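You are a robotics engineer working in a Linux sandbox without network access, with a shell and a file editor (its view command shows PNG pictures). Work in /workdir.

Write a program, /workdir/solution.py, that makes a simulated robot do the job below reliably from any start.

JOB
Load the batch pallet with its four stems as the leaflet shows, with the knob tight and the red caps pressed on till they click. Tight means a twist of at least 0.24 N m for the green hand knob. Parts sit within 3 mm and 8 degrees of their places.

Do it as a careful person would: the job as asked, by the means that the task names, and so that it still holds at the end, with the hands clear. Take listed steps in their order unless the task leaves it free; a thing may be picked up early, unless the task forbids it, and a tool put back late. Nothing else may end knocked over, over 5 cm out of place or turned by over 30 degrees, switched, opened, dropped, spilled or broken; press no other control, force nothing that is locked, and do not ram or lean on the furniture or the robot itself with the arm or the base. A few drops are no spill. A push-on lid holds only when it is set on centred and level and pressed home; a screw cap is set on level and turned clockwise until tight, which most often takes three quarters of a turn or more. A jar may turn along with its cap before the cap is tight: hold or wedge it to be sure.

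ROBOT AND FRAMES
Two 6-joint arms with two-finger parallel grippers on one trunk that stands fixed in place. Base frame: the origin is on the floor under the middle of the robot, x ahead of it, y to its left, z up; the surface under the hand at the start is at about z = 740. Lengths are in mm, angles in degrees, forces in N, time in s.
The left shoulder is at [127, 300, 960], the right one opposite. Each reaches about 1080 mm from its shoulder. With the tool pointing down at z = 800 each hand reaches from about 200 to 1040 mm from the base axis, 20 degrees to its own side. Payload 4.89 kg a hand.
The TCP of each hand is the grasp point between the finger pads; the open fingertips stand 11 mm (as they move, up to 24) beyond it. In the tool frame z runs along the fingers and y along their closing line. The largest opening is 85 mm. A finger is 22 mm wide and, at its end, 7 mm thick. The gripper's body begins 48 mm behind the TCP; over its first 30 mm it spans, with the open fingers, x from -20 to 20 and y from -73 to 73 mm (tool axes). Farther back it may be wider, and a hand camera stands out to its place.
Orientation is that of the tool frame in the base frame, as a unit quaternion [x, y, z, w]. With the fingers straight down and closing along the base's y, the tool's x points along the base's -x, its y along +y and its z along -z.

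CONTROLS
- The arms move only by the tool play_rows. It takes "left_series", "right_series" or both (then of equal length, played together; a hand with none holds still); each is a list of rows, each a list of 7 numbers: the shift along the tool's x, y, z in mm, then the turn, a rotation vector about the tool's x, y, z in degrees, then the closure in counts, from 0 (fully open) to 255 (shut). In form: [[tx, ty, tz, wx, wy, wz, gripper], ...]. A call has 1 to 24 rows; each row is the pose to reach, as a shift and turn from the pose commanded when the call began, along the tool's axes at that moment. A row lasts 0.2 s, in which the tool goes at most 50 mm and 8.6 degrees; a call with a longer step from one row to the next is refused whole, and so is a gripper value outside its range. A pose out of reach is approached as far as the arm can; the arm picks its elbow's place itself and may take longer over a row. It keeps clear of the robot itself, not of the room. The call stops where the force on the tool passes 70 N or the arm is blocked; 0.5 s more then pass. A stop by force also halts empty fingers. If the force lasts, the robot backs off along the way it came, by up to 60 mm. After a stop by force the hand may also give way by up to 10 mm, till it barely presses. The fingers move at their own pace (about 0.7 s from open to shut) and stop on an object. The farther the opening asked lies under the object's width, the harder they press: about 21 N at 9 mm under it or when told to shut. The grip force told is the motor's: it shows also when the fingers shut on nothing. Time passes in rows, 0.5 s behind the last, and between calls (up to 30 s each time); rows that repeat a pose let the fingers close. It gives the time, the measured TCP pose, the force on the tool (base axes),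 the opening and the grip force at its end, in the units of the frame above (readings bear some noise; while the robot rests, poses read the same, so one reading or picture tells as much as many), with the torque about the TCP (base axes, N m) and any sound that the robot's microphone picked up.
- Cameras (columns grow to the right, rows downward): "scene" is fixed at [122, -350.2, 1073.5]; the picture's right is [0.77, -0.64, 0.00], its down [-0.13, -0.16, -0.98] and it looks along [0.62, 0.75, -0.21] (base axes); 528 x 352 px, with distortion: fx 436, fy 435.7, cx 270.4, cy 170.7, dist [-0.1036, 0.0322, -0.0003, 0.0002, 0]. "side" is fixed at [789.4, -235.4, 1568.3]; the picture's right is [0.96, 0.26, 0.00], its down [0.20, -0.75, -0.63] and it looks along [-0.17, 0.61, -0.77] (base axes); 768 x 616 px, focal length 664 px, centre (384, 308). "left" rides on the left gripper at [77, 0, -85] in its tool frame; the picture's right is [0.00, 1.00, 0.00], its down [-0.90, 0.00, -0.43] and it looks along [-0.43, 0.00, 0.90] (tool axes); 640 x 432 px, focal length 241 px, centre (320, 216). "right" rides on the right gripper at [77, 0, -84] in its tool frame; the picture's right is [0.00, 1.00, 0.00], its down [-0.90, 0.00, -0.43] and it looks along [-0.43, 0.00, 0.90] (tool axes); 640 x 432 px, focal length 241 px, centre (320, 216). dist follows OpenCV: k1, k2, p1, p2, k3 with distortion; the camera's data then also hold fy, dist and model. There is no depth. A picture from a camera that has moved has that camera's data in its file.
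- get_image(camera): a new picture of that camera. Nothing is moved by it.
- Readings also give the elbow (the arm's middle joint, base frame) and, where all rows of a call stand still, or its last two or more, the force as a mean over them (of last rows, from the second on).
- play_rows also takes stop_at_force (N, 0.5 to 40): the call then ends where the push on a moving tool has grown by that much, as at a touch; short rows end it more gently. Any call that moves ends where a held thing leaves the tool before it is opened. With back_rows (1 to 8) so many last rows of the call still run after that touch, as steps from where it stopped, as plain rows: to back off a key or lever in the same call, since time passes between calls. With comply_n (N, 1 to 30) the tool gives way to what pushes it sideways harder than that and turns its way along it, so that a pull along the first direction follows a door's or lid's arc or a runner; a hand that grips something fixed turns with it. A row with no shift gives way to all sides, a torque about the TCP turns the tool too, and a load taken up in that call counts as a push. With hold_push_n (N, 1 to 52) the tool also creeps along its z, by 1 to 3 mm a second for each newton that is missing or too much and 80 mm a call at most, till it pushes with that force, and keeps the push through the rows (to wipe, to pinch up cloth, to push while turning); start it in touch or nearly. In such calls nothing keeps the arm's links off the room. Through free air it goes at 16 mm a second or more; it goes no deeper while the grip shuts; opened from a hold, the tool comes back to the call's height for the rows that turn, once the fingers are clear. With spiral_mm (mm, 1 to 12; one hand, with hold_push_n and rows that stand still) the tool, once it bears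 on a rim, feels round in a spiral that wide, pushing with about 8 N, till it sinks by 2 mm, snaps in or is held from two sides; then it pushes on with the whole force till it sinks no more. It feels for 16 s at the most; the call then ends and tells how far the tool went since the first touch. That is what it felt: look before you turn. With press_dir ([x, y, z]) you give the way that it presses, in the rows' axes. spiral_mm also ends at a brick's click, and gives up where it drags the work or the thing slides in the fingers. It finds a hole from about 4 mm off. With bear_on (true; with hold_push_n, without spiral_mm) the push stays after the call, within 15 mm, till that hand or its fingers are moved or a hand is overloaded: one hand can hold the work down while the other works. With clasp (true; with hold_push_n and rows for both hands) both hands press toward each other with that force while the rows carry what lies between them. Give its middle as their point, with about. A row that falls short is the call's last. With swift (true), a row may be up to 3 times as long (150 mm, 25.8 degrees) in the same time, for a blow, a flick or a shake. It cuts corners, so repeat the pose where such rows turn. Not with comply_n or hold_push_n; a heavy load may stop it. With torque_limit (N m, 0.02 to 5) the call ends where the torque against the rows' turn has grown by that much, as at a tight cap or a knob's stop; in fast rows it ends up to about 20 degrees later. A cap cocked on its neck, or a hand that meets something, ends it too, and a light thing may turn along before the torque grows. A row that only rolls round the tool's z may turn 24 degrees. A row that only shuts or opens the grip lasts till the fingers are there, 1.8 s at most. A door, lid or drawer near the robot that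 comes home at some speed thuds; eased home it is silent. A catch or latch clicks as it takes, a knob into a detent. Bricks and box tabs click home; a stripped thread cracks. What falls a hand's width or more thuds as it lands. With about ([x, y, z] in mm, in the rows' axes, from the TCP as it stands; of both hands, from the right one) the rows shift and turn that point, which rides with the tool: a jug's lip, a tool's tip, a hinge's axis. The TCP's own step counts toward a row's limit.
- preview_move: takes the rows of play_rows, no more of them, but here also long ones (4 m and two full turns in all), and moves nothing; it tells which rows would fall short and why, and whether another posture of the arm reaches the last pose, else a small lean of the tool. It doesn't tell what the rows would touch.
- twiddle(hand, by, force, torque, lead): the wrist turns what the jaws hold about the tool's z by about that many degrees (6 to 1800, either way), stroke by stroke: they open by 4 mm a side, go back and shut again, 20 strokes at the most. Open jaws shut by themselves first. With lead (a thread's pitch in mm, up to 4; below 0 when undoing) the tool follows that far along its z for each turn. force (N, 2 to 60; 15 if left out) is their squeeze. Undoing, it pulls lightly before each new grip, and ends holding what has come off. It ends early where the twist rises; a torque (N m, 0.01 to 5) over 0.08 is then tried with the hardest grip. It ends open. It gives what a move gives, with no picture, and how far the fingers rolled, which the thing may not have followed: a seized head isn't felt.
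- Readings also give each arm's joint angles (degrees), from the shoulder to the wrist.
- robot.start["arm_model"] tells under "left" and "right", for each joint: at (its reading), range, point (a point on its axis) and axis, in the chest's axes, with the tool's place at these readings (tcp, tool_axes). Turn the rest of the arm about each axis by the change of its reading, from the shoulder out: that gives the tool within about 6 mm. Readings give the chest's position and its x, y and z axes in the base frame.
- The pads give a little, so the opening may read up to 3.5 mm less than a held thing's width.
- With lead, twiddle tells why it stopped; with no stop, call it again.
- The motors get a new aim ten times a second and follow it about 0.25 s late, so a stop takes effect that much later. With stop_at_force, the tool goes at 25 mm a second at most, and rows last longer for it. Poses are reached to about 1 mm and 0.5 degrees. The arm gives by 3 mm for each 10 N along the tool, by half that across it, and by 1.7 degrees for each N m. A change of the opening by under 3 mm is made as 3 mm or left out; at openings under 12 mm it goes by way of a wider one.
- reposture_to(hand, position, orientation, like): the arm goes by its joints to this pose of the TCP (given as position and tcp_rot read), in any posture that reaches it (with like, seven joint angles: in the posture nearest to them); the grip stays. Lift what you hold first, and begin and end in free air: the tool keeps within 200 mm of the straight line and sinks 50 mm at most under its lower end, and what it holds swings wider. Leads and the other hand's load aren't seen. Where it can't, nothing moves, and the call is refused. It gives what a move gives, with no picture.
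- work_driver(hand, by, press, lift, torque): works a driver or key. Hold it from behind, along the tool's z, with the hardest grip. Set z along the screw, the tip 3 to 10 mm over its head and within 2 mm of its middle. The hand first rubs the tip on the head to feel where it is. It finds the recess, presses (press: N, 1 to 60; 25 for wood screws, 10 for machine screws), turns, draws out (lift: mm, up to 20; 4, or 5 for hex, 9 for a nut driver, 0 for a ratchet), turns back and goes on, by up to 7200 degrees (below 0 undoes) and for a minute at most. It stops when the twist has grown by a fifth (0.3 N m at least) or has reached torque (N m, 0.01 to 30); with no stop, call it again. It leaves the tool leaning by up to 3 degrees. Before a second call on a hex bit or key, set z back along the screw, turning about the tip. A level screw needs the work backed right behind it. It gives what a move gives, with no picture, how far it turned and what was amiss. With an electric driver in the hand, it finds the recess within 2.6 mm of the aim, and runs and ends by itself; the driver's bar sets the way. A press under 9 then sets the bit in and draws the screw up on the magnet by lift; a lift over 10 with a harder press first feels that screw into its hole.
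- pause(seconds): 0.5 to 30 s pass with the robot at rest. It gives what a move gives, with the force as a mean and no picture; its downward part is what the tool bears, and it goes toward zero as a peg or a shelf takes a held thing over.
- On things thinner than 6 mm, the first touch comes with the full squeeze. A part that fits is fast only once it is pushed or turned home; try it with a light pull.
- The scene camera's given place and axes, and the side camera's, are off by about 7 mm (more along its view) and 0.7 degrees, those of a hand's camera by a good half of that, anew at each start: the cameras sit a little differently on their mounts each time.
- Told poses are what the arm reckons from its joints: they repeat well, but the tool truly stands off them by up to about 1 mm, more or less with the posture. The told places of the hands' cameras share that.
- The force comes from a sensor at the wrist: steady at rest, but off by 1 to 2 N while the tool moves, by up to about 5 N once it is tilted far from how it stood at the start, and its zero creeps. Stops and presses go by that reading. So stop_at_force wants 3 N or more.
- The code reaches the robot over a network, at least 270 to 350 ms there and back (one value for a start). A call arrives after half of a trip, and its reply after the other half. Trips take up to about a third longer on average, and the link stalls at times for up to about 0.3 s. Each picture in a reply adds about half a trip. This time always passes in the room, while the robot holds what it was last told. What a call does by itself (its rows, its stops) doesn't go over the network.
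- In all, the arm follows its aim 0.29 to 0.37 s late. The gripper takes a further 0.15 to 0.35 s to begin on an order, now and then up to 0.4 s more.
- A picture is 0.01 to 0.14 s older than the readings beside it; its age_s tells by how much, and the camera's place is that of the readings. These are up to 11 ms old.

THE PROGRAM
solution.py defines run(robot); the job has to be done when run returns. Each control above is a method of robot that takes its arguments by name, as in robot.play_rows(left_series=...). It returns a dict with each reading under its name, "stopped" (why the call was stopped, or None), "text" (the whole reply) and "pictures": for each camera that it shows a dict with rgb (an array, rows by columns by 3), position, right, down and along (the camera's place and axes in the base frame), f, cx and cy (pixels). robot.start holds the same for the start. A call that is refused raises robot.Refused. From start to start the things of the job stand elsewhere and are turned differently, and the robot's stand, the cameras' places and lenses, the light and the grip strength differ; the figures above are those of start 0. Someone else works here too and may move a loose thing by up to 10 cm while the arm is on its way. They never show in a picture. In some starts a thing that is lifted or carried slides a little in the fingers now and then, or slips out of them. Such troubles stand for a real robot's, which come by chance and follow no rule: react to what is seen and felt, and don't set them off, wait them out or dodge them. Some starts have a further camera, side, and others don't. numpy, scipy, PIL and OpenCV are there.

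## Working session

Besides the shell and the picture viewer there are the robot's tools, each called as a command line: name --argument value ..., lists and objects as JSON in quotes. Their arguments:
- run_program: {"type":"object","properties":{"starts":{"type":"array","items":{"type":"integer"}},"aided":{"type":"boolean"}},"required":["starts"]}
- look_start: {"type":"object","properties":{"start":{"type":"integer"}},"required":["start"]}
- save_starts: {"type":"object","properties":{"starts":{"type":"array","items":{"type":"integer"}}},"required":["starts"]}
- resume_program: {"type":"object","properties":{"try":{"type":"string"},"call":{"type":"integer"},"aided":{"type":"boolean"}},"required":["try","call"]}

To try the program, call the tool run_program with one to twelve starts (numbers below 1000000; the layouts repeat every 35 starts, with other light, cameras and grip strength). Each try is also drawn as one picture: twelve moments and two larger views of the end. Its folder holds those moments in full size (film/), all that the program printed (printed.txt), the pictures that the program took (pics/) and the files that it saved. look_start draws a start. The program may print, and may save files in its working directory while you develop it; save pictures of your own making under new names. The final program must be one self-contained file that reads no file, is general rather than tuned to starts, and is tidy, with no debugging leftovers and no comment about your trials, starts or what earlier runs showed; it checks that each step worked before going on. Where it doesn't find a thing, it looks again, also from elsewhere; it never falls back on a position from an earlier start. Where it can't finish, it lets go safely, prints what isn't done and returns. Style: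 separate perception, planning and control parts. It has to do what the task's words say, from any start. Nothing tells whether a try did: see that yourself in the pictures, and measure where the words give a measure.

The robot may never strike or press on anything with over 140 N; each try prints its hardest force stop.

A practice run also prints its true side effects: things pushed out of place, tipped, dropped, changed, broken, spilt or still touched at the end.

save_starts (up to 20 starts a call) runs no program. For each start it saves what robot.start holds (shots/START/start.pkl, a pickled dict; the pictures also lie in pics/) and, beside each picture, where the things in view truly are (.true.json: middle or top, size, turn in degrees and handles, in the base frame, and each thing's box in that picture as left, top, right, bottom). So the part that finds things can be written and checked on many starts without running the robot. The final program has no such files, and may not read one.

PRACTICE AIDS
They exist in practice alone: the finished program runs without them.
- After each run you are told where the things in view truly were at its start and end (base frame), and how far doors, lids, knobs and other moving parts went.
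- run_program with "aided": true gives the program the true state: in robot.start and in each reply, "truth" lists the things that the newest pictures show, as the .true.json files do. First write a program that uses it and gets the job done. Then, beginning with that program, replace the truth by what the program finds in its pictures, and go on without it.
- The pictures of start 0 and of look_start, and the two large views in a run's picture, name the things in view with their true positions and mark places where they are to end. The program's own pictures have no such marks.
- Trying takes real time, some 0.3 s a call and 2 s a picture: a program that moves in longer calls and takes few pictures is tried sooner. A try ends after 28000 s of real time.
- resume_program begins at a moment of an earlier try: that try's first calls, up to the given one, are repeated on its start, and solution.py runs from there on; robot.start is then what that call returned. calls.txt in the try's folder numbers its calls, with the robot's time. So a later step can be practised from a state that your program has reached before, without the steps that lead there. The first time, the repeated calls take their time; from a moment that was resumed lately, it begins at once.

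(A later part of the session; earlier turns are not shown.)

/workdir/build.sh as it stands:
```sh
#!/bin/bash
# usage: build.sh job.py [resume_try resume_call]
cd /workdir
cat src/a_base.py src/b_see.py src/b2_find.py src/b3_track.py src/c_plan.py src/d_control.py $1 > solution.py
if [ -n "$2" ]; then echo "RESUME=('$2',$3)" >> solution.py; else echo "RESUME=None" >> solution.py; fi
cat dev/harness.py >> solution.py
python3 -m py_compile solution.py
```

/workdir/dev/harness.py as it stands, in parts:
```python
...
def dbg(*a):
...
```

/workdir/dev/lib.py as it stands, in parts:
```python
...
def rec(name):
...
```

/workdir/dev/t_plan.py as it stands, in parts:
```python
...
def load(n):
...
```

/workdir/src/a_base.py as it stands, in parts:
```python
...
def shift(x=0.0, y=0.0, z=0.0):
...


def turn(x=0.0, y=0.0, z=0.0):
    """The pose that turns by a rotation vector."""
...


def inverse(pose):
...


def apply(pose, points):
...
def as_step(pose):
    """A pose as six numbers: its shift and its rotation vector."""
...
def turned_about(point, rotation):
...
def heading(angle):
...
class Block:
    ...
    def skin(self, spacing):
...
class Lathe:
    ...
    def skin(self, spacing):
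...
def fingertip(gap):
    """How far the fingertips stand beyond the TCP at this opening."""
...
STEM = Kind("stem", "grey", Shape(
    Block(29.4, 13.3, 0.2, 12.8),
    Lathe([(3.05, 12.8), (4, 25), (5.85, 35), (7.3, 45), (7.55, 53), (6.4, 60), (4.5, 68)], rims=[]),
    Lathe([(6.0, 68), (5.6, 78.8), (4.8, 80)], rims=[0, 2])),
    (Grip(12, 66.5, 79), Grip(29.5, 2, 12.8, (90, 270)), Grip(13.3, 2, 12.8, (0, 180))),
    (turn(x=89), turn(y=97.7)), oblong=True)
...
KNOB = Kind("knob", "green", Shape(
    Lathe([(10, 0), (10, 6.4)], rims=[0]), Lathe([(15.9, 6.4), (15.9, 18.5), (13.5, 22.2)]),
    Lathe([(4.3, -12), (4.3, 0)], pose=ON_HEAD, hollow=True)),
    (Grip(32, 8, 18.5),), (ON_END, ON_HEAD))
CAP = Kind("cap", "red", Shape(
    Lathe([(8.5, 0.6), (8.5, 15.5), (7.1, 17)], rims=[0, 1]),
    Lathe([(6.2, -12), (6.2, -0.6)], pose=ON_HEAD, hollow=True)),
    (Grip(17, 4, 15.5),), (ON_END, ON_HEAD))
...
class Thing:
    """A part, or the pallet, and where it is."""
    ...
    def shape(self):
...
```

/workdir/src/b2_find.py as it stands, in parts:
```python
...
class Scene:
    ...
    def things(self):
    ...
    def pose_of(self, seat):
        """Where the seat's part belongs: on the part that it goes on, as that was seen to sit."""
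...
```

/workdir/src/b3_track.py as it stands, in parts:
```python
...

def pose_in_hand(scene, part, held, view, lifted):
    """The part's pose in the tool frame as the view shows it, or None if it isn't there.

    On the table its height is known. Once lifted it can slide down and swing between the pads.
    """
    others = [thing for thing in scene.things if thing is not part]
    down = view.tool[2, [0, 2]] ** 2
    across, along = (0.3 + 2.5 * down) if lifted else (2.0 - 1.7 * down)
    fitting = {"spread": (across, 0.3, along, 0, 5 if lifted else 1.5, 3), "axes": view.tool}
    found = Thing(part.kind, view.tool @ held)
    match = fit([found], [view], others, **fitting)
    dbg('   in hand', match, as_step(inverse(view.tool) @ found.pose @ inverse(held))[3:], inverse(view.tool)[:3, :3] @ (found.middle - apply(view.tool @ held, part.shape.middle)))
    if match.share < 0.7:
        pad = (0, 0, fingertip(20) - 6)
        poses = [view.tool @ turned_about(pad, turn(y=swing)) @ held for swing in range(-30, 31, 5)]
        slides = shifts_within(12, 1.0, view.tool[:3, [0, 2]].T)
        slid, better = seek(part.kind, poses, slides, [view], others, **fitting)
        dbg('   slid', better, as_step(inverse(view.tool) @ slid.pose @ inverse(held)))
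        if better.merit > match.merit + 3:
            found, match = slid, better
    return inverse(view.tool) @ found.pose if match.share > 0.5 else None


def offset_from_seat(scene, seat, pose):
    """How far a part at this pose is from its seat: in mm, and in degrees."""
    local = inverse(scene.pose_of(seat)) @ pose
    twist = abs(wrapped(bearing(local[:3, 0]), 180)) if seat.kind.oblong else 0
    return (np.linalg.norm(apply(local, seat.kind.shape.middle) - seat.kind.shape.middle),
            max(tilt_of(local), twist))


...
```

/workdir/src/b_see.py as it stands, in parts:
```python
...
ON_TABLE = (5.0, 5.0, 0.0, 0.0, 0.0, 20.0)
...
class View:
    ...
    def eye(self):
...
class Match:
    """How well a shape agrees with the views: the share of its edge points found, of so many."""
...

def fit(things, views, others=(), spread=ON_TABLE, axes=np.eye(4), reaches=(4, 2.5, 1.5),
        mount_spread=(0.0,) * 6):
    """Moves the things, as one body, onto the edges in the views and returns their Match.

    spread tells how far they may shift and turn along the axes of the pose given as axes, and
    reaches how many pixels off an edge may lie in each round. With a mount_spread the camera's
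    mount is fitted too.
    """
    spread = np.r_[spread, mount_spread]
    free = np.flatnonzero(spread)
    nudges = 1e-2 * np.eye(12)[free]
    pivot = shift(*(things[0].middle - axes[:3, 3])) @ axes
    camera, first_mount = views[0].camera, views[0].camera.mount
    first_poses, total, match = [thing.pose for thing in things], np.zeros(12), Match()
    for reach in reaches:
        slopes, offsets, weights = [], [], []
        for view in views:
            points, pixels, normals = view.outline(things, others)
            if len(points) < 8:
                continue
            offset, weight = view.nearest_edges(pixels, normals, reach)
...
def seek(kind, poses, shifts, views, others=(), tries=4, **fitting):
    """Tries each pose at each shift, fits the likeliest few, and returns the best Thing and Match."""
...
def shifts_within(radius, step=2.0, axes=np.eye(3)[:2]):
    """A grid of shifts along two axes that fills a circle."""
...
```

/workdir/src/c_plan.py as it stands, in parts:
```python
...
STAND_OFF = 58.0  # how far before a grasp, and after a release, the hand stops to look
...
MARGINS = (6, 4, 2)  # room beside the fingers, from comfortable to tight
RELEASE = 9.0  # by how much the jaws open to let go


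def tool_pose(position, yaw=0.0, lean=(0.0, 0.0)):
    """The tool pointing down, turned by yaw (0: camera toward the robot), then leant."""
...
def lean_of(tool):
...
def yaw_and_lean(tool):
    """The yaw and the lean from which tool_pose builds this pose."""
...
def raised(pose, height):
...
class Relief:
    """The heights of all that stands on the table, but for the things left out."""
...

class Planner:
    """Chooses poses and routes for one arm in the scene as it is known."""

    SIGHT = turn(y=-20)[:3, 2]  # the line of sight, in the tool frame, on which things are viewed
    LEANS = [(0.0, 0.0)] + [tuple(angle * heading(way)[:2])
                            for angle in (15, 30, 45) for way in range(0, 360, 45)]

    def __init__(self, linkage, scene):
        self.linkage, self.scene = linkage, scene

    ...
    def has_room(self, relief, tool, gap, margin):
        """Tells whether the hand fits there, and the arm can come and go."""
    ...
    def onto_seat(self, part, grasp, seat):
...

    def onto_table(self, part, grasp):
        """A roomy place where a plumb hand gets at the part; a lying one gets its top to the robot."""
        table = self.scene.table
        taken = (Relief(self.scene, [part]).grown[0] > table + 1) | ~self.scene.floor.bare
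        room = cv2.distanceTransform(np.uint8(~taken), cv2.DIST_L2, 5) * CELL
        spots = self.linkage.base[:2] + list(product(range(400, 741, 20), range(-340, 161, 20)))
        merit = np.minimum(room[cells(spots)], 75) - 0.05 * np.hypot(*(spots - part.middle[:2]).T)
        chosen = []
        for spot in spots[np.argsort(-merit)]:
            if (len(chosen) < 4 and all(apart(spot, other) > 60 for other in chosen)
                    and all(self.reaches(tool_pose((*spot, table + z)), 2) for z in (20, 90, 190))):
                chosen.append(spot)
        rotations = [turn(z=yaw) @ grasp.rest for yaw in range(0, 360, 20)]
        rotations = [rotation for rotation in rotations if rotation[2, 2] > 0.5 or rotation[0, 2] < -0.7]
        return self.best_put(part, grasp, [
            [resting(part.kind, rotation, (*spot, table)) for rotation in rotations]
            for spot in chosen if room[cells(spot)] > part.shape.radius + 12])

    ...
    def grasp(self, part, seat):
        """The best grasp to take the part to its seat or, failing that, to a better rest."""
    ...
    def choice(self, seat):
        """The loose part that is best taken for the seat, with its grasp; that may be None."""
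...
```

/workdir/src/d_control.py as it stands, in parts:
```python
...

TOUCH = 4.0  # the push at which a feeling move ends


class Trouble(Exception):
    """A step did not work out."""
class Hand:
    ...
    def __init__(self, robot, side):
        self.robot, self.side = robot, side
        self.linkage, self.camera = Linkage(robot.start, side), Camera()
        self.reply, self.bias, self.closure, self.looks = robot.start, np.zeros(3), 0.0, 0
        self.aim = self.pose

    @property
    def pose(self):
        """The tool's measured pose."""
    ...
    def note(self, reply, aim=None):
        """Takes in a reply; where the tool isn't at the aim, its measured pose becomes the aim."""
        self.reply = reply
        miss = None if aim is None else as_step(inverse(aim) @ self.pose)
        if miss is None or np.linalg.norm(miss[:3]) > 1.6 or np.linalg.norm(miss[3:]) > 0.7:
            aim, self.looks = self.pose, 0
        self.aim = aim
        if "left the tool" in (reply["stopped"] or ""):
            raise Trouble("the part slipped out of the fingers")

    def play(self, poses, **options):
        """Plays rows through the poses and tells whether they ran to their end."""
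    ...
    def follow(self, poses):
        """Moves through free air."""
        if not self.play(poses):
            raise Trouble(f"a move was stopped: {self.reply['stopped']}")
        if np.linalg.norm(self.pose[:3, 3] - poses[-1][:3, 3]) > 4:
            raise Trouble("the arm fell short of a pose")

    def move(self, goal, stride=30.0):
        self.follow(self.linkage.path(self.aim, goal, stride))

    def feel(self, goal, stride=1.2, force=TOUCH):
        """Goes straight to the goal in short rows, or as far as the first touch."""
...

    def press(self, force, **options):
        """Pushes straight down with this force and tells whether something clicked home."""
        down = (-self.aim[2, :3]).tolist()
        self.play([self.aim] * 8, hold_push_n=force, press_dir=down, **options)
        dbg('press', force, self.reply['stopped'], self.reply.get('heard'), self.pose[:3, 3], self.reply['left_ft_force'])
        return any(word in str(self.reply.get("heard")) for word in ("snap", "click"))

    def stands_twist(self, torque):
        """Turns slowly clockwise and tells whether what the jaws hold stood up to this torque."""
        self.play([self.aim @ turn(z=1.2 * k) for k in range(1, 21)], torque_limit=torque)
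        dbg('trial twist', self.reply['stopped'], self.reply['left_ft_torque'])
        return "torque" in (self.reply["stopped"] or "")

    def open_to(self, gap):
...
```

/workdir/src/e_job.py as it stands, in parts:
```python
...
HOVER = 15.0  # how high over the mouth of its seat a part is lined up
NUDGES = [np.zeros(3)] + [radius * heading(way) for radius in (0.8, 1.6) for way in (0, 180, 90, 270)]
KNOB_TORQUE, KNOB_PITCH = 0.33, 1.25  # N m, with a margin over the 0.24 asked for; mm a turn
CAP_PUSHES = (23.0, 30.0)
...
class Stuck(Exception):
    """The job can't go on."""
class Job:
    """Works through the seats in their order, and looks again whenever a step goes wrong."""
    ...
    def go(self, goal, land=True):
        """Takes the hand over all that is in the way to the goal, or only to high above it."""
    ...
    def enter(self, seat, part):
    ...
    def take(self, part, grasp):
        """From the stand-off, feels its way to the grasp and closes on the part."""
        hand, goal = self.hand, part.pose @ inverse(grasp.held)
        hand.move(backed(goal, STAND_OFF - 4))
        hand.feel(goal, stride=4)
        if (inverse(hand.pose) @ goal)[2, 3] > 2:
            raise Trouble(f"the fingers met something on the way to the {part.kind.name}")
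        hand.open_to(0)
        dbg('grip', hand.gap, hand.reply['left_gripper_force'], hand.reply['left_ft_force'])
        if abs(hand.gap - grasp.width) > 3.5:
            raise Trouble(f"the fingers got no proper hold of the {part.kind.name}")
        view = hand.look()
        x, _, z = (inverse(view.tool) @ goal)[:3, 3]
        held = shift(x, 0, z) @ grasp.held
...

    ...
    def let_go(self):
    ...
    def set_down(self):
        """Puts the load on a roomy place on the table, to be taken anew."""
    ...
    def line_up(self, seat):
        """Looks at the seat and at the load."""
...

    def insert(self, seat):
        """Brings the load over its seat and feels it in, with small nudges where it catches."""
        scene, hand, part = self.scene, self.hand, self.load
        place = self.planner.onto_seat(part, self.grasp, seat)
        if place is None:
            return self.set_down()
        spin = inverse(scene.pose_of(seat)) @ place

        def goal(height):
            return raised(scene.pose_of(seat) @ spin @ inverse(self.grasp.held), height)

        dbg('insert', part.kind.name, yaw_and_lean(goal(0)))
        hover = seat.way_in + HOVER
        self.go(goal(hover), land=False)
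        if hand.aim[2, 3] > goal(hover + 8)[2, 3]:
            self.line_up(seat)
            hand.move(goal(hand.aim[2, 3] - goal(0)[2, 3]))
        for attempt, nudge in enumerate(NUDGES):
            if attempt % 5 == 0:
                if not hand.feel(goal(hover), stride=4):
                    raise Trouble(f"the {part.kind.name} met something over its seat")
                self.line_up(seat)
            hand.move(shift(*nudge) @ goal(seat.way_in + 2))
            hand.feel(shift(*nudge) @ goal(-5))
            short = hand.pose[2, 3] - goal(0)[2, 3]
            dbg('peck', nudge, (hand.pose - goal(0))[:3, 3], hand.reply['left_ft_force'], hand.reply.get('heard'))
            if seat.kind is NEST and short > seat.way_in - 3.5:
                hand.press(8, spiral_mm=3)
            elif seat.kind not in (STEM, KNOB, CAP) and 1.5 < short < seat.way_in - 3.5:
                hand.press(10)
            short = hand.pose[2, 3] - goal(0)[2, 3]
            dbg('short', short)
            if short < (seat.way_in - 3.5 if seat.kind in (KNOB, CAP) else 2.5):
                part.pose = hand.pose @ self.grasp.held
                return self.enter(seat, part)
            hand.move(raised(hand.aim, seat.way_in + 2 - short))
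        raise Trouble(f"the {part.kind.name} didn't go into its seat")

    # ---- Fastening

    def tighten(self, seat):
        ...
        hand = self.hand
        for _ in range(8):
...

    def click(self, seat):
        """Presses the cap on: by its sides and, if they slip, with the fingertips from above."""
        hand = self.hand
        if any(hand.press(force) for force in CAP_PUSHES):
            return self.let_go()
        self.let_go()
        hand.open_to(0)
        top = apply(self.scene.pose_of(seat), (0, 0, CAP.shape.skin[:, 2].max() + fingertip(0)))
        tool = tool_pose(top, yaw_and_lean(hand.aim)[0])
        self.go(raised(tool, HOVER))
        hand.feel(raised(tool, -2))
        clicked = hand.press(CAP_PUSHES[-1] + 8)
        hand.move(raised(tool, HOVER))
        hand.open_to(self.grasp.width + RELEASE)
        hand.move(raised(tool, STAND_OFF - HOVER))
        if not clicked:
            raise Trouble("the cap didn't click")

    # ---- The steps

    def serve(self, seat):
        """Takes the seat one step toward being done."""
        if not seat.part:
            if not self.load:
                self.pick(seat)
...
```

```bash
cd /workdir && cat > /tmp/s.py <<'E'
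exec(open('/workdir/dev/lib.py').read())
log=rec('017_start24')
def yaw(r):
    P=np.eye(4);P[:3,:3]=Rotation.from_quat(r['left_tcp_rot']).as_matrix(); return round(yaw_and_lean(P)[0],1)
for i in [296,298,299,300,301,302]:
    n,k,r=log[i]; print(i,yaw(r),r['left_joint angles'][-1],r['clock'])
print(log[296][2]['text']); print(log[300][2]['text'])
for i in range(315,320):
    n,k,r=log[i]
    if n=='get_image': print(i,'img'); continue
    rows=k.get('left_series')
    print(i,n,{a:b for a,b in k.items() if a not in('left_series','press_dir','hand')}, (len(rows),np.round(rows[-1],1).tolist()) if rows else '', r['left_position'],r['left_ft_force'],r['left_ft_torque'],r['left_finger_gap'],(r['stopped'] or '')[:90],r.get('heard'))
print(log[316][2]['text'])
import glob
for f in sorted(glob.glob('/workdir/runs/*/rec.pkl'))[:14]:
    L=pickle.load(open(f,'rb'))
    for i,(n,k,r) in enumerate(L):
        if isinstance(r,tuple): continue
        if 'torque_limit' in k: print(f[14:26],i,k['torque_limit'],np.round(k['left_series'][-1][3:6],1),len(k['left_series']),yaw(L[i-1][2]),yaw(r),r['left_ft_torque'],(r['stopped'] or '')[:60])
E
python3 /tmp/s.py
```

```text
296 -66.6 -81.7 733.7
298 0.2 -14.9 737.9
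299 0.1 -15.0 739.6
300 -1.1 -16.3 741.0
301 -0.3 -15.4 742.4
302 -0.3 -15.4 743.9
clock: 733.7
left_position: [547.4, 412.5, 842.6]
left_tcp_rot: [0.549, 0.836, 0.002, 0.002]
left_ft_force: [0.3, 0.4, 0.1]
left_mean force: [0.2, 0.35, 0.14]
left_ft_torque: [-0.04, 0.03, 0.0]
left_finger_gap: 46.7
left_gripper_force: 0.0
left_joint angles: [-15.1, 13.9, 0.0, 123.5, 137.7, 89.9, -81.7]
left_elbow: [159.9, 440.0, 1373.1]
right_position: [429.1, -399.9, 1100.2]
right_tcp_rot: [-0.002, 1.0, 0.0, 0.001]
right_ft_force: [-0.2, 0.3, 0.3]
right_mean force: [-0.15, 0.04, 0.13]
right_ft_torque: [-0.07, -0.02, -0.03]
right_finger_gap: 85.1
right_gripper_force: 0.1
right_joint angles: [-18.1, -20.3, 0.0, 112.7, 92.5, 90.0, -18.3]
right_elbow: [-78.0, -366.9, 1358.9]
chest position: [0.1, 0.0, 960.0]
chest axes: [[1.0, 0.0, 0.0], [0.0, 1.0, 0.0], [0.0, 0.0, 1.0]]
fingers rolled: 97.0
strokes: 3
stopped: the twist at the wrist rose to the torque asked for
clock: 741.0
left_position: [547.2, 412.8, 842.7]
left_tcp_rot: [0.01, 1.0, 0.0, 0.003]
left_ft_force: [-0.7, 0.9, 0.4]
left_ft_torque: [-0.07, 0.04, -0.44]
left_finger_gap: 31.5
left_gripper_force: 41.3
left_joint angles: [-15.1, 13.8, 0.0, 123.5, 137.6, 89.9, -16.3]
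left_elbow: [159.9, 440.0, 1373.1]
right_position: [429.1, -399.9, 1100.2]
right_tcp_rot: [-0.002, 1.0, 0.0, 0.001]
right_ft_force: [-0.5, 0.2, 0.2]
right_ft_torque: [-0.04, -0.06, -0.03]
right_finger_gap: 85.1
right_gripper_force: 0.0
right_joint angles: [-18.1, -20.3, 0.0, 112.7, 92.5, 90.0, -18.3]
right_elbow: [-78.0, -366.9, 1358.9]
left joints allow a turn about the tool's z of: [160.0, -190.0]
chest position: [0.1, 0.0, 960.0]
chest axes: [[1.0, 0.0, 0.0], [0.0, 1.0, 0.0], [0.0, 0.0, 1.0]]
stopped in row 3 (left hand): the torque grew by the amount asked; the commanded pose is now the measured one
315 play_rows {'stop_at_force': 4.0} (16, [-0.0, 0.0, 19.0, -0.0, -0.0, 0.0, 255.0]) [594.6, 441.5, 863.5] [0.2, 0.2, 1.4] [-0.02, -0.01, 0.02] 16.7 stopped in row 14 (left hand): the force on the tool changed by as much as was asked; the  None
316 play_rows {'hold_push_n': 23.0} (8, [0.0, 0.0, 0.0, 0.0, 0.0, 0.0, 255.0]) [595.3, 441.5, 862.3] [-4.7, -0.7, 21.8] [-0.08, 0.15, 0.0] 16.7  snap
317 play_rows {} (1, [0.0, 0.0, 0.0, 0.0, 0.0, 0.0, 177.0]) [595.3, 441.7, 861.3] [0.0, 0.8, 0.6] [-0.11, -0.01, 0.01] 25.8  None
318 play_rows {} (2, [0.0, -0.0, -58.0, 0.0, 0.0, -0.0, 177.0]) [594.1, 442.0, 910.9] [0.2, 0.4, -0.2] [-0.04, 0.0, -0.01] 25.8  None
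319 play_rows {} (18, [50.4, 11.9, -32.6, -0.3, -0.1, 111.5, 177.0]) [545.6, 425.7, 943.7] [0.5, 0.4, 0.1] [-0.04, 0.05, 0.01] 25.8  None
clock: 770.2
left_position: [595.3, 441.5, 862.3]
left_tcp_rot: [-0.271, 0.962, 0.001, 0.003]
left_ft_force: [-4.7, -0.7, 21.8]
left_mean force: [-3.81, -0.82, 19.1]
left_ft_torque: [-0.08, 0.15, 0.0]
left_finger_gap: 16.7
left_gripper_force: 41.5
left_joint angles: [-16.8, 17.3, 0.0, 114.7, 132.3, 90.0, 14.7]
left_elbow: [183.2, 450.0, 1366.0]
right_position: [428.6, -400.3, 1100.3]
right_tcp_rot: [-0.002, 1.0, 0.0, 0.001]
right_ft_force: [-0.1, 0.3, 0.6]
right_mean force: [-0.12, -0.26, 0.34]
right_ft_torque: [-0.04, 0.02, -0.01]
right_finger_gap: 85.1
right_gripper_force: 0.0
right_joint angles: [-18.1, -20.3, 0.0, 112.7, 92.5, 90.0, -18.3]
right_elbow: [-77.8, -367.0, 1358.9]
left joints allow a turn about the tool's z of: [190.0, -160.0]
chest position: [-0.4, -0.3, 960.0]
chest axes: [[1.0, 0.0, 0.0005], [0.0, 1.0, 0.0003], [-0.0005, -0.0003, 1.0]]
heard: snap
```

```bash
cd /workdir && python3 - <<'E'
import re
p='src/d_control.py'; s=open(p).read()
s=s.replace('''        """Moves through free air."""
        if not self.play(poses):
            raise Trouble(f"a move was stopped: {self.reply['stopped']}")
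        if np.linalg.norm(self.pose[:3, 3] - poses[-1][:3, 3]) > 4:
            raise Trouble("the arm fell short of a pose")
''','''        """Moves through free air."""
        for way in (poses, poses[-1:]):
            if not self.play(way):
                raise Trouble(f"a move was stopped: {self.reply['stopped']}")
            if np.linalg.norm(self.pose[:3, 3] - poses[-1][:3, 3]) < 4:
                return
        raise Trouble("the arm fell short of a pose")
''')
s=s.replace('''        """Pushes straight down with this force and tells whether something clicked home."""
        down = (-self.aim[2, :3]).tolist()
        self.play([self.aim] * 8, hold_push_n=force, press_dir=down, **options)
        dbg('press', force, self.reply['stopped'], self.reply.get('heard'), self.pose[:3, 3], self.reply['left_ft_force'])
        return any(word in str(self.reply.get("heard")) for word in ("snap", "click"))
''','''        """Pushes straight down with this force, eases off, and tells whether something clicked."""
        down = (-self.aim[2, :3]).tolist()
        self.play([self.aim] * 8, hold_push_n=force, press_dir=down, **options)
        dbg('press', force, self.reply['stopped'], self.reply.get('heard'), self.pose[:3, 3], self.reply['left_ft_force'])
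        heard, reached = str(self.reply.get("heard")), self.aim
        self.aim = raised(reached, -GIVE * max(self.reply[self.side + "_ft_force"][2], 0))
        self.play([reached])
        dbg('eased', self.pose[:3, 3], self.reply['left_ft_force'])
        return "snap" in heard or "click" in heard
''')
s=s.replace('''TOUCH = 4.0  # the push at which a feeling move ends
''','''TOUCH = 4.0  # the push at which a feeling move ends
GIVE = 0.3  # mm by which the arm yields to each newton
''')
s=s.replace("turn(z=1.2 * k) for k in range(1, 21)","turn(z=0.3 * k) for k in range(1, 21)")
open(p,'w').write(s)
E
cat > dev/j_corner.py <<'E'
exec(open('/workdir/src/e_job.py').read()) if False else None
E
cat src/e_job.py > dev/j_corner.py
cat >> dev/j_corner.py <<'E'

def _ins(self, seat):
    scene, hand, part = self.scene, self.hand, self.load
    place = self.planner.onto_seat(part, self.grasp, seat)
    spin = inverse(scene.pose_of(seat)) @ place
    def goal(local): return scene.pose_of(seat) @ local @ spin @ inverse(self.grasp.held)
    W = seat.way_in
    self.go(goal(shift(z=W+HOVER)))
    rng = np.random.default_rng(1)
    for trial in range(14):
        hand.move(goal(shift(z=W+HOVER)))
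        self.line_up(seat)
        sx, sy = [(1,1),(-1,1),(1,-1),(-1,-1)][trial%4]
        err = shift(*(rng.choice([-0.8,0,0.8],2)),0)
        a, b, e, o = 4.5, 10, 2.0, 1.0
        c = np.array([sx*15, sy*7, 0])
        def at(side, z, t): return goal(err @ shift(sx*side, sy*side, z) @ turned_about(c, turn(y=sx*a*t) @ turn(x=-sy*b*t)))
        def corner(): return apply(inverse(scene.pose_of(seat)) @ hand.pose @ self.grasp.held @ inverse(spin), c) - c
        F = lambda: np.array(hand.reply['left_ft_force'])
        hand.move(at(-e, W+2, 1))
        hand.feel(at(-e, W-5, 1))
        z = corner()[2]; dbg('TRIAL', (sx, sy), err[:2,3], 'touch', corner(), F())
        hand.play([at(-e+(e+o)*k/3, z+0.2, 1) for k in (1,2,3)])
        dbg('   slid', corner(), F())
        ok = hand.play([at(o*(1-0.6*k/8), z+(W-5.5-z)*k/8, 1-k/8) for k in range(1,9)], stop_at_force=7)
        dbg('   righted', ok, corner(), F())
        if ok:
            hand.feel(goal(shift(z=-4)))
            dbg('   down', corner(), F())
        hand.move(raised(hand.aim, W+3-corner()[2]))
    raise Stuck('end')
_old = Job.insert
Job.insert = lambda self, seat: _ins(self, seat) if seat.kind is STEM else _old(self, seat)
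Job.withdraw = lambda self: None
E
./build.sh dev/j_corner.py 017_start24 108
```

```text
(no output)
```

resume_program --try "017_start24" --call 108

```text
start 24: the program ran to its end; ended at 433 s after 113 calls; force stops 0; side effects: bp stem2 is still touched; picture: runs/018_start24/film.png
truly, at the start (base frame, mm): round batch pallet middle [547.0, 413.0, 780.0], turned 31.0 degrees; blue stem nest middle [599.0, 721.0, 751.0], turned 142.0 degrees; blasted stem middle [779.0, 242.0, 780.0], turned 126.0 degrees; blue stem nest middle [578.0, 604.0, 751.0], turned 75.0 degrees; blasted stem middle [767.0, 314.0, 780.0], turned -126.0 degrees; blue stem nest middle [660.0, 803.0, 751.0], turned -37.0 degrees; blasted stem middle [566.0, 250.0, 780.0], turned 164.0 degrees; blue stem nest middle [518.0, 640.0, 751.0], turned 54.0 degrees; blasted stem middle [751.0, 52.0, 780.0], turned 72.0 degrees; black clamp disc middle [710.0, 603.0, 750.0], turned -77.0 degrees; thick brass washer middle [734.0, 691.0, 744.0], turned -160.0 degrees; yellow batch peg middle [512.0, 224.0, 758.0], turned 93.0 degrees; red masking cap middle [690.0, 359.0, 748.0], turned -152.0 degrees; red masking cap middle [484.0, 183.0, 748.0], turned -58.0 degrees; red masking cap middle [795.0, 167.0, 748.0], turned 94.0 degrees; red masking cap middle [588.0, 108.0, 748.0], turned 95.0 degrees
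truly, at the end (base frame, mm): round batch pallet middle [547.0, 413.0, 780.0], turned 31.0 degrees; blue stem nest middle [500.0, 384.0, 765.0], turned -149.0 degrees; blasted stem middle [779.0, 242.0, 780.0], turned 126.0 degrees; blue stem nest middle [594.0, 441.0, 765.0], turned 31.0 degrees; blasted stem middle [767.0, 314.0, 780.0], turned -126.0 degrees; blue stem nest middle [576.0, 366.0, 765.0], turned -58.0 degrees; blasted stem middle [594.0, 441.0, 818.0], turned -149.0 degrees; blue stem nest middle [519.0, 460.0, 765.0], turned -58.0 degrees; blasted stem middle [751.0, 52.0, 780.0], turned 72.0 degrees; black clamp disc middle [710.0, 603.0, 750.0], turned -77.0 degrees; thick brass washer middle [734.0, 691.0, 744.0], turned -160.0 degrees; yellow batch peg middle [512.0, 224.0, 758.0], turned 93.0 degrees; red masking cap middle [690.0, 359.0, 748.0], turned -152.0 degrees; red masking cap middle [484.0, 183.0, 748.0], turned -58.0 degrees; red masking cap middle [795.0, 167.0, 748.0], turned 94.0 degrees; red masking cap middle [588.0, 108.0, 748.0], turned 95.0 degrees
Stopped: end.
Not done: 4 x stem, 1 x disc, 1 x washer, 1 x knob, 4 x cap, 1 x peg
```

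```bash
cd /workdir && sed -n '/TRIAL/,$p' runs/018_start24/log.txt | grep -v "assembly\|sits" | cut -c1-140
```

```text
[113] TRIAL [1 1] [0.00 0.00] touch [-1.54 -1.88 8.1] [0.30 0.20 1.00]
[114]    slid [0.17 1.08 8.4] [0.00 0.00 0.40]
[115]    righted True [0.36 0.23 4.4] [0.30 0.60 -0.10]
[116]    down [-0.47 0.03 0.21] [0.00 0.70 1.20]
[119]    in hand 0.86/126 [-0.00 0.01 0.02] [0.02 0.02 -0.01]
[121] TRIAL [-1 1] [0.80 0.80] touch [3.3 -0.74 8.0] [-0.20 0.30 1.40]
[122]    slid [0.10 1.87 7.7] [0.50 -0.10 -0.40]
[123]    righted True [0.12 0.80 5.1] [0.20 0.50 -0.50]
[124]    down [0.26 0.83 0.56] [-0.10 0.60 1.20]
[127]    in hand 0.86/126 [0.00 -0.01 -0.09] [0.02 0.03 -0.06]
[129] TRIAL [1 -1] [-0.80 -0.80] touch [-2.3 1.62 8.3] [0.70 0.70 1.00]
[130]    slid [-0.31 -1.33 8.8] [-1.30 1.80 0.40]
[131]    righted True [-0.01 -1.07 4.9] [0.70 1.10 -0.10]
[132]    down [0.19 -0.87 0.63] [0.80 0.60 1.20]
[135]    in hand 0.93/126 [0.00 -0.09 1.26] [0.06 0.22 -0.03]
[137] TRIAL [-1 -1] [0.80 0.80] touch [4.2 2.4 8.6] [0.20 0.30 0.70]
[138]    slid [0.20 -0.41 8.2] [0.60 0.90 -0.90]
[139]    righted True [0.17 0.46 4.6] [0.30 -0.30 -0.20]
[140]    down [0.03 0.43 0.91] [0.50 -0.40 1.10]
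[143]    in hand 0.93/127 [0.00 -0.01 0.18] [0.06 0.01 -0.10]
[145] TRIAL [1 1] [-0.80 -0.80] touch [-1.93 -2.8 8.6] [-0.30 0.80 1.00]
[146]    slid [-1.05 -0.30 7.9] [0.00 -0.40 0.30]
[147]    righted True [-0.93 -0.52 4.7] [1.10 2.00 0.10]
[148]    down [-0.39 -0.64 0.41] [0.60 0.80 1.10]
[151]    in hand 0.92/127 [0.00 -0.20 0.07] [0.04 -0.00 -0.15]
[153] TRIAL [-1 1] [0.80 0.00] touch [3.1 -2.2 8.6] [0.30 0.00 1.00]
[154]    slid [-0.13 0.37 8.0] [0.40 0.00 -0.30]
[155]    righted True [0.20 0.34 5.1] [-0.10 0.20 -0.50]
[156]    down [0.09 0.16 0.87] [-0.10 0.60 1.10]
[159]    in hand 0.95/125 [-0.00 0.06 -0.06] [0.04 -0.05 -0.04]
[161] TRIAL [1 -1] [-0.80 0.80] touch [-1.97 3.2 8.8] [0.30 0.50 0.90]
[162]    slid [0.01 -0.23 8.2] [-0.20 0.50 -0.30]
[163]    righted True [-0.16 0.09 4.7] [0.30 -0.10 -0.40]
[164]    down [0.44 -0.28 0.88] [0.30 0.10 1.00]
[167]    in hand 0.92/125 [-0.00 -0.03 -0.05] [0.04 0.01 -0.08]
[169] TRIAL [-1 -1] [-0.80 0.00] touch [1.76 1.13 8.2] [-0.10 0.20 0.60]
[170]    slid [-1.67 -0.57 7.9] [0.00 1.30 -0.30]
[171]    righted True [-1.67 0.16 4.8] [-0.10 0.00 -0.60]
[172]    down [-0.89 0.05 0.88] [0.60 0.40 1.40]
[175]    in hand 0.93/125 [0.00 -0.18 -0.32] [0.03 -0.02 -0.17]
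[177] TRIAL [1 1] [0.00 0.00] touch [-1.11 -2.4 9.0] [0.10 0.20 1.50]
[178]    slid [0.81 0.95 9.4] [-0.20 -1.10 0.10]
[179]    righted True [0.08 0.38 5.0] [-0.40 0.10 -0.30]
[180]    down [0.01 0.51 1.13] [0.00 0.50 1.00]
[183]    in hand 0.94/125 [-0.00 0.02 0.07] [0.04 -0.02 -0.04]
[185] TRIAL [-1 1] [-0.80 -0.80] touch [2.2 -3.2 9.2] [0.40 0.10 1.30]
[186]    slid [-2.4 0.12 9.7] [1.20 0.20 -0.50]
[187]    righted True [-1.24 -0.58 4.2] [0.00 0.60 -0.50]
[188]    down [-1.02 -0.60 1.33] [0.00 -0.10 0.80]
[191]    in hand 0.94/126 [-0.00 -0.02 -0.33] [0.02 -0.02 -0.03]
[193] TRIAL [1 -1] [0.80 0.80] touch [-0.94 3.3 9.3] [0.40 0.80 0.90]
[194]    slid [1.80 -0.14 8.9] [-0.80 0.30 -0.20]
[195]    righted True [1.34 -0.03 4.8] [-0.10 0.00 -0.40]
[196]    down [0.79 -0.16 1.24] [0.10 0.10 0.50]
[199]    in hand 0.94/126 [-0.00 0.16 0.10] [0.04 0.05 0.08]
[201] TRIAL [-1 -1] [0.80 0.00] touch [4.1 2.1 8.8] [0.10 0.50 0.70]
[202]    slid [-0.50 -0.32 9.4] [0.10 0.90 -0.40]
[203]    righted True [-0.38 0.34 4.9] [0.10 -0.10 -0.70]
[204]    down [0.08 -0.06 1.15] [-0.30 0.40 0.60]
[207]    in hand 0.95/125 [0.00 0.06 0.54] [0.04 -0.03 0.01]
[209] TRIAL [1 1] [0.80 -0.80] touch [-0.41 -2.9 9.0] [-0.20 0.10 1.40]
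[210]    slid [0.94 0.10 8.7] [-0.30 -0.60 0.00]
[211]    righted True [0.69 -0.37 5.1] [-0.80 0.30 -0.20]
[212]    down [0.69 -0.32 1.13] [-0.10 0.10 0.60]
[215]    in hand 0.94/128 [-0.00 0.62 -0.19] [0.04 -0.03 0.47]
[217] TRIAL [-1 1] [0.00 0.80] touch [2.6 -0.82 8.2] [-0.10 0.20 0.60]
[218]    slid [-1.58 1.01 8.6] [0.50 -0.30 -0.10]
[219]    righted True [-0.83 0.61 4.8] [-0.10 0.20 -0.50]
[220]    down [0.05 0.04 0.95] [-0.50 0.30 0.60]
[221] cpu 23.1
```

```bash
cd /workdir && python3 - <<'E'
p='src/b_see.py'; s=open(p).read()
s=s.replace('''def fit(things, views, others=(), spread=ON_TABLE, axes=np.eye(4), reaches=(4, 2.5, 1.5),
        mount_spread=(0.0,) * 6):
    """Moves the things, as one body, onto the edges in the views and returns their Match.

    spread tells how far they may shift and turn along the axes of the pose given as axes, and
    reaches how many pixels off an edge may lie in each round. With a mount_spread the camera's
    mount is fitted too.
    """''','''def fit(things, views, others=(), spread=ON_TABLE, pivot=None, reaches=(4, 2.5, 1.5),
        mount_spread=(0.0,) * 6):
    """Moves the things, as one body, onto the edges in the views and returns their Match.

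    spread tells how far they may shift along and turn about the axes of the pivot, which else
    lies level in their middle; reaches tells how many pixels off an edge may lie in each round.
    With a mount_spread the camera's mount is fitted too.
    """''')
s=s.replace('''    pivot = shift(*(things[0].middle - axes[:3, 3])) @ axes
''','''    pivot = shift(*things[0].middle) if pivot is None else pivot
''')
open(p,'w').write(s)
p='src/b3_track.py'; s=open(p).read()
a=s.index('def pose_in_hand'); b=s.index('def offset_from_seat')
s=s[:a]+'''def pose_in_hand(scene, part, held, view, lifted):
    """The part's pose in the tool frame as the view shows it, or None if it isn't there.

    On the table its height is known. Once lifted it can slide down and swing between the pads.
    """
    others = [thing for thing in scene.things if thing is not part]
    pads = shift(z=fingertip(20) - 6) @ turn(y=np.degrees(np.arctan2(held[0, 2], held[2, 2])))
    pivot = view.tool @ pads
    down = pivot[2, [0, 2]] ** 2
    across, along = (0.2 + 2.5 * down) if lifted else (2.0 - 1.7 * down)
    fitting = {"spread": (across, 0.3, along, 0, 5 if lifted else 1.5, 3), "pivot": pivot}
    found = Thing(part.kind, view.tool @ held)
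    match = fit([found], [view], others, **fitting)
    dbg('   in hand', match, as_step(inverse(pivot) @ found.pose @ inverse(held) @ pads))
    if match.share < 0.7:
        poses = [pivot @ turn(y=swing) @ inverse(pads) @ held for swing in range(-30, 31, 5)]
        slides = shifts_within(12, 1.0, pivot[:3, [0, 2]].T)
        slid, better = seek(part.kind, poses, slides, [view], others, **fitting)
        dbg('   slid', better, as_step(inverse(pivot) @ slid.pose @ inverse(held) @ pads))
        if better.merit > match.merit + 3:
            found, match = slid, better
    return inverse(view.tool) @ found.pose if match.share > 0.5 else None


'''+s[b:]
open(p,'w').write(s)

p='src/c_plan.py'; s=open(p).read()
s=s.replace('''class Planner:
''','''def tipped(corner, aside, height, share=1.0):
    """A stem's pose in its seat's frame, tipped by this share onto a corner of its foot.

    That corner stands at the height given, and aside by so much toward the pocket's walls.
    """
    half = STEM.shape.pieces[0].half
    along, across = np.degrees(share * CORNER_DIP / (2 * half)) * corner
    return (shift(*np.multiply(aside, corner), height)
            @ turned_about((*(half * corner), 0), turn(y=along) @ turn(x=-across)))


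class Planner:
''')
s=s.replace('''RELEASE = 9.0  # by how much the jaws open to let go
''','''RELEASE = 9.0  # by how much the jaws open to let go
CORNER_DIP = 2.4  # how far the leading corner of a tipped foot lies under its two neighbours
''')
s=s.replace('''    def onto_table(self, part, grasp):
''','''    def corners(self, part, grasp, seat, spin):
        """The corners by which a stem can enter its nest, the handiest first."""
        relief, options = Relief(self.scene, [part]), []
        for corner in product((1, -1), repeat=2):
            tool = self.scene.pose_of(seat) @ tipped(corner, 0, seat.way_in) @ spin @ inverse(grasp.held)
            options.append((not self.has_room(relief, tool, grasp.width, 3), lean_of(tool), corner))
        return [corner for cramped, _, corner in sorted(options) if cramped == min(options)[0]]

    def onto_table(self, part, grasp):
''')
open(p,'w').write(s)

p='src/d_control.py'; s=open(p).read()
s=s.replace('''        self.aim = self.pose

    @property
    def pose''','''        self.aim, self.clicked = self.pose, False

    @property
    def pose''')
s=s.replace('''        self.reply = reply
        miss =''','''        self.reply = reply
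        self.clicked |= any(sound in str(reply.get("heard")) for sound in ("snap", "click"))
        miss =''')
a=s.index('    def press('); b=s.index('    def stands_twist')
s=s[:a]+'''    def press(self, force, **options):
        """Pushes straight down with this force, and eases off again."""
        down = (-self.aim[2, :3]).tolist()
        self.play([self.aim] * 8, hold_push_n=force, press_dir=down, **options)
        dbg('press', force, self.reply['stopped'], self.reply.get('heard'), self.pose[:3, 3], self.reply['left_ft_force'])
        reached = self.aim
        self.aim = raised(reached, -GIVE * max(self.reply[self.side + "_ft_force"][2], 0))
        self.play([reached])
        dbg('eased', self.pose[:3, 3], self.reply['left_ft_force'])

'''+s[b:]
open(p,'w').write(s)

p='src/e_job.py'; s=open(p).read()
a=s.index('    def insert(self, seat):'); b=s.index('    # ---- Fastening')
s=s[:a]+'''    def insert(self, seat):
        """Brings the load over its seat and feels it in."""
        scene, hand, part = self.scene, self.hand, self.load
        place = self.planner.onto_seat(part, self.grasp, seat)
        if place is None:
            return self.set_down()
        spin = inverse(scene.pose_of(seat)) @ place

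        def tool_for(local):
            return scene.pose_of(seat) @ local @ spin @ inverse(self.grasp.held)

        def height():
            return (inverse(scene.pose_of(seat)) @ hand.pose @ self.grasp.held)[2, 3]

        dbg('insert', part.kind.name, yaw_and_lean(tool_for(np.eye(4))))
        self.go(tool_for(shift(z=seat.way_in + HOVER)), land=False)
        if height() > seat.way_in + HOVER + 8:
            self.line_up(seat)
            hand.move(tool_for(shift(z=height())))
        for attempt in range(3):
            if not hand.feel(tool_for(shift(z=seat.way_in + HOVER)), stride=4):
                raise Trouble(f"the {part.kind.name} met something over its seat")
            self.line_up(seat)
            if seat.kind is STEM:
                corners = self.planner.corners(part, self.grasp, seat, spin)
                self.enter_by_corner(tool_for, seat.way_in, corners[attempt % len(corners)])
            else:
                hand.move(tool_for(shift(z=seat.way_in + 2)))
                hand.feel(tool_for(shift(z=-5)))
                dbg('peck', height(), hand.reply['left_ft_force'], hand.reply.get('heard'))
                if height() > seat.way_in - 2.5:
                    hand.press(8, spiral_mm=3)
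                elif height() > 1.8 and seat.kind not in (KNOB, CAP):
                    hand.press(10)
            dbg('height', height())
            if height() < (seat.way_in - 2.5 if seat.kind in (KNOB, CAP) else 2.5):
                part.pose = hand.pose @ self.grasp.held
                return self.enter(seat, part)
            hand.move(raised(hand.aim, seat.way_in + 3 - height()))
        raise Trouble(f"the {part.kind.name} didn't go into its seat")

    def enter_by_corner(self, tool_for, rim, corner):
        """Dips a corner of the stem's foot in, slides it to the walls, and rights it as it sinks."""
        hand = self.hand
        above = tool_for(tipped(corner, -2, rim + 2))
        hand.move(above)
        hand.feel(tool_for(tipped(corner, -2, rim - 5)))
        level = rim + 2 + hand.pose[2, 3] - above[2, 3]
        hand.follow([tool_for(tipped(corner, aside, level + 0.2)) for aside in (-1, 0, 1)])
        dbg('corner', corner, level, hand.reply['left_ft_force'])
        if hand.play([tool_for(tipped(corner, *station)) for station in
                      np.linspace((1, level, 1), (0.4, rim - 5.5, 0), 9)[1:]], stop_at_force=7):
            hand.feel(tool_for(shift(z=-4)))

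'''+s[b:]
a=s.index('    def click(self, seat):'); b=s.index('    # ---- The steps')
s=s[:a]+'''    def click(self, seat):
        """Presses the cap on: by its sides and, if they slip, with the fingertips from above."""
        hand = self.hand
        for force in CAP_PUSHES:
            if not hand.clicked:
                hand.press(force)
        seat.done = hand.clicked
        self.let_go()
        if seat.done:
            return
        hand.open_to(0)
        top = apply(self.scene.pose_of(seat), (0, 0, CAP.shape.skin[:, 2].max() + fingertip(0)))
        tool = tool_pose(top, yaw_and_lean(hand.aim)[0])
        self.go(raised(tool, HOVER))
        hand.feel(raised(tool, -2))
        hand.press(CAP_PUSHES[-1] + 8)
        seat.done = hand.clicked or abs(hand.pose[2, 3] - top[2]) < 1.5
        hand.move(raised(tool, HOVER))
        hand.open_to(self.grasp.width + RELEASE)
        hand.move(raised(tool, STAND_OFF - HOVER))
        if not seat.done:
            raise Trouble("the cap didn't click")

'''+s[b:]
s=s.replace('''NUDGES = [np.zeros(3)] + [radius * heading(way) for radius in (0.8, 1.6) for way in (0, 180, 90, 270)]
''','')
s=s.replace('''        hand.open_to(0)
        dbg('grip',''','''        hand.open_to(0)
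        hand.clicked = False
        dbg('grip',''')
open(p,'w').write(s)
E
./build.sh src/e_job.py
```

```text
(no output)
```

run_program --starts '[24,27,16]'

```text
start 24: the program ran to its end; ended at 842 s after 339 calls; force stops 0; side effects: none; picture: runs/019_start24/film.png
truly, at the start (base frame, mm): round batch pallet middle [547.0, 413.0, 780.0], turned 31.0 degrees; blue stem nest middle [599.0, 721.0, 751.0], turned 142.0 degrees; blasted stem middle [779.0, 242.0, 780.0], turned 126.0 degrees; blue stem nest middle [578.0, 604.0, 751.0], turned 75.0 degrees; blasted stem middle [767.0, 314.0, 780.0], turned -126.0 degrees; blue stem nest middle [660.0, 803.0, 751.0], turned -37.0 degrees; blasted stem middle [566.0, 250.0, 780.0], turned 164.0 degrees; blue stem nest middle [518.0, 640.0, 751.0], turned 54.0 degrees; blasted stem middle [751.0, 52.0, 780.0], turned 72.0 degrees; black clamp disc middle [710.0, 603.0, 750.0], turned -77.0 degrees; thick brass washer middle [734.0, 691.0, 744.0], turned -160.0 degrees; yellow batch peg middle [512.0, 224.0, 758.0], turned 93.0 degrees; red masking cap middle [690.0, 359.0, 748.0], turned -152.0 degrees; red masking cap middle [484.0, 183.0, 748.0], turned -58.0 degrees; red masking cap middle [795.0, 167.0, 748.0], turned 94.0 degrees; red masking cap middle [588.0, 108.0, 748.0], turned 95.0 degrees
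truly, at the end (base frame, mm): round batch pallet middle [547.0, 413.0, 780.0], turned 31.0 degrees; blue stem nest middle [500.0, 384.0, 765.0], turned -149.0 degrees; blasted stem middle [500.0, 384.0, 806.0], turned -149.0 degrees; blue stem nest middle [595.0, 441.0, 765.0], turned 31.0 degrees; blasted stem middle [519.0, 460.0, 806.0], turned 120.0 degrees; blue stem nest middle [576.0, 366.0, 765.0], turned -58.0 degrees; blasted stem middle [595.0, 441.0, 806.0], turned -149.0 degrees; blue stem nest middle [519.0, 460.0, 765.0], turned -59.0 degrees; blasted stem middle [576.0, 366.0, 806.0], turned -58.0 degrees; black clamp disc middle [547.0, 412.0, 788.0], turned -95.0 degrees; thick brass washer middle [548.0, 413.0, 802.0], turned -179.0 degrees; yellow batch peg middle [614.0, 397.0, 766.0], turned 64.0 degrees; red masking cap middle [595.0, 441.0, 842.0], turned 160.0 degrees; red masking cap middle [519.0, 460.0, 842.0], turned -103.0 degrees; red masking cap middle [576.0, 366.0, 842.0], turned 91.0 degrees; red masking cap middle [500.0, 384.0, 842.0], turned 41.0 degrees
The pallet is loaded.

start 27: the program ran to its end; ended at 1321 s after 505 calls; force stops 0; side effects: none; picture: runs/019_start27/film.png
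truly, at the start (base frame, mm): round batch pallet middle [619.0, 410.0, 780.0], turned -65.0 degrees; blue stem nest middle [592.0, 568.0, 751.0], turned 66.0 degrees; blasted stem middle [408.0, 314.0, 780.0], turned 152.0 degrees; blue stem nest middle [690.0, 575.0, 751.0], turned 19.0 degrees; blasted stem middle [418.0, 50.0, 780.0], turned 138.0 degrees; blue stem nest middle [639.0, 718.0, 751.0], turned 139.0 degrees; blasted stem middle [383.0, 227.0, 780.0], turned 85.0 degrees; blue stem nest middle [423.0, 394.0, 751.0], turned 81.0 degrees; blasted stem middle [530.0, -35.0, 780.0], turned -88.0 degrees; black clamp disc middle [333.0, 529.0, 750.0], turned -169.0 degrees; thick brass washer middle [678.0, 655.0, 744.0], turned -70.0 degrees; yellow batch peg middle [569.0, 228.0, 758.0], turned -28.0 degrees; red masking cap middle [458.0, 329.0, 748.0], turned -32.0 degrees; red masking cap middle [517.0, 601.0, 748.0], turned -112.0 degrees; red masking cap middle [422.0, 112.0, 748.0], turned -66.0 degrees; red masking cap middle [345.0, 205.0, 748.0], turned -94.0 degrees
truly, at the end (base frame, mm): round batch pallet middle [619.0, 410.0, 780.0], turned -65.0 degrees; blue stem nest middle [642.0, 360.0, 765.0], turned -65.0 degrees; blasted stem middle [642.0, 360.0, 806.0], turned 114.0 degrees; blue stem nest middle [669.0, 433.0, 765.0], turned 24.0 degrees; blasted stem middle [568.0, 388.0, 806.0], turned -156.0 degrees; blue stem nest middle [568.0, 388.0, 765.0], turned -156.0 degrees; blasted stem middle [668.0, 433.0, 806.0], turned 24.0 degrees; blue stem nest middle [596.0, 460.0, 765.0], turned -65.0 degrees; blasted stem middle [596.0, 460.0, 806.0], turned 115.0 degrees; black clamp disc middle [619.0, 411.0, 788.0], turned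 161.0 degrees; thick brass washer middle [619.0, 410.0, 802.0], turned -96.0 degrees; yellow batch peg middle [595.0, 347.0, 766.0], turned 20.0 degrees; red masking cap middle [641.0, 360.0, 842.0], turned -39.0 degrees; red masking cap middle [668.0, 433.0, 842.0], turned -94.0 degrees; red masking cap middle [569.0, 388.0, 842.0], turned -71.0 degrees; red masking cap middle [596.0, 460.0, 842.0], turned -99.0 degrees
Looking again: the part slipped out of the fingers.
Looking again: a part is no longer where it was.
Looking again: the peg didn't go into its seat.
The pallet is loaded.

start 16: the program ran to its end; ended at 1176 s after 500 calls; force stops 0; side effects: none; picture: runs/019_start16/film.png
truly, at the start (base frame, mm): round batch pallet middle [727.0, 404.0, 780.0], turned -74.0 degrees; blue stem nest middle [695.0, 648.0, 751.0], turned 147.0 degrees; blasted stem middle [594.0, 357.0, 780.0], turned -100.0 degrees; blue stem nest middle [809.0, 568.0, 751.0], turned 88.0 degrees; blasted stem middle [532.0, 365.0, 780.0], turned 13.0 degrees; blue stem nest middle [853.0, 679.0, 751.0], turned -127.0 degrees; blasted stem middle [556.0, 247.0, 780.0], turned -97.0 degrees; blue stem nest middle [704.0, 559.0, 751.0], turned -84.0 degrees; blasted stem middle [608.0, 183.0, 780.0], turned 74.0 degrees; black clamp disc middle [730.0, 762.0, 750.0], turned -92.0 degrees; thick brass washer middle [619.0, 708.0, 744.0], turned -92.0 degrees; yellow batch peg middle [852.0, 111.0, 749.0], turned 128.0 degrees; red masking cap middle [844.0, 209.0, 748.0], turned 120.0 degrees; red masking cap middle [551.0, 170.0, 748.0], turned -87.0 degrees; red masking cap middle [546.0, 468.0, 748.0], turned -78.0 degrees; red masking cap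 middle [586.0, 80.0, 748.0], turned 39.0 degrees
truly, at the end (base frame, mm): round batch pallet middle [727.0, 404.0, 780.0], turned -74.0 degrees; blue stem nest middle [711.0, 457.0, 765.0], turned 107.0 degrees; blasted stem middle [742.0, 352.0, 806.0], turned 106.0 degrees; blue stem nest middle [780.0, 419.0, 765.0], turned 16.0 degrees; blasted stem middle [779.0, 419.0, 806.0], turned 16.0 degrees; blue stem nest middle [674.0, 389.0, 765.0], turned -164.0 degrees; blasted stem middle [712.0, 457.0, 806.0], turned 107.0 degrees; blue stem nest middle [742.0, 351.0, 765.0], turned 106.0 degrees; blasted stem middle [674.0, 389.0, 806.0], turned 16.0 degrees; black clamp disc middle [727.0, 404.0, 789.0], turned -130.0 degrees; thick brass washer middle [727.0, 404.0, 803.0], turned -125.0 degrees; yellow batch peg middle [694.0, 344.0, 766.0], turned 35.0 degrees; red masking cap middle [779.0, 419.0, 842.0], turned 147.0 degrees; red masking cap middle [712.0, 457.0, 842.0], turned -167.0 degrees; red masking cap middle [742.0, 352.0, 843.0], turned -124.0 degrees; red masking cap middle [674.0, 389.0, 842.0], turned 55.0 degrees
Looking again: the peg didn't go into its seat.
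Looking again: the peg didn't go into its seat.
The pallet is loaded.
```

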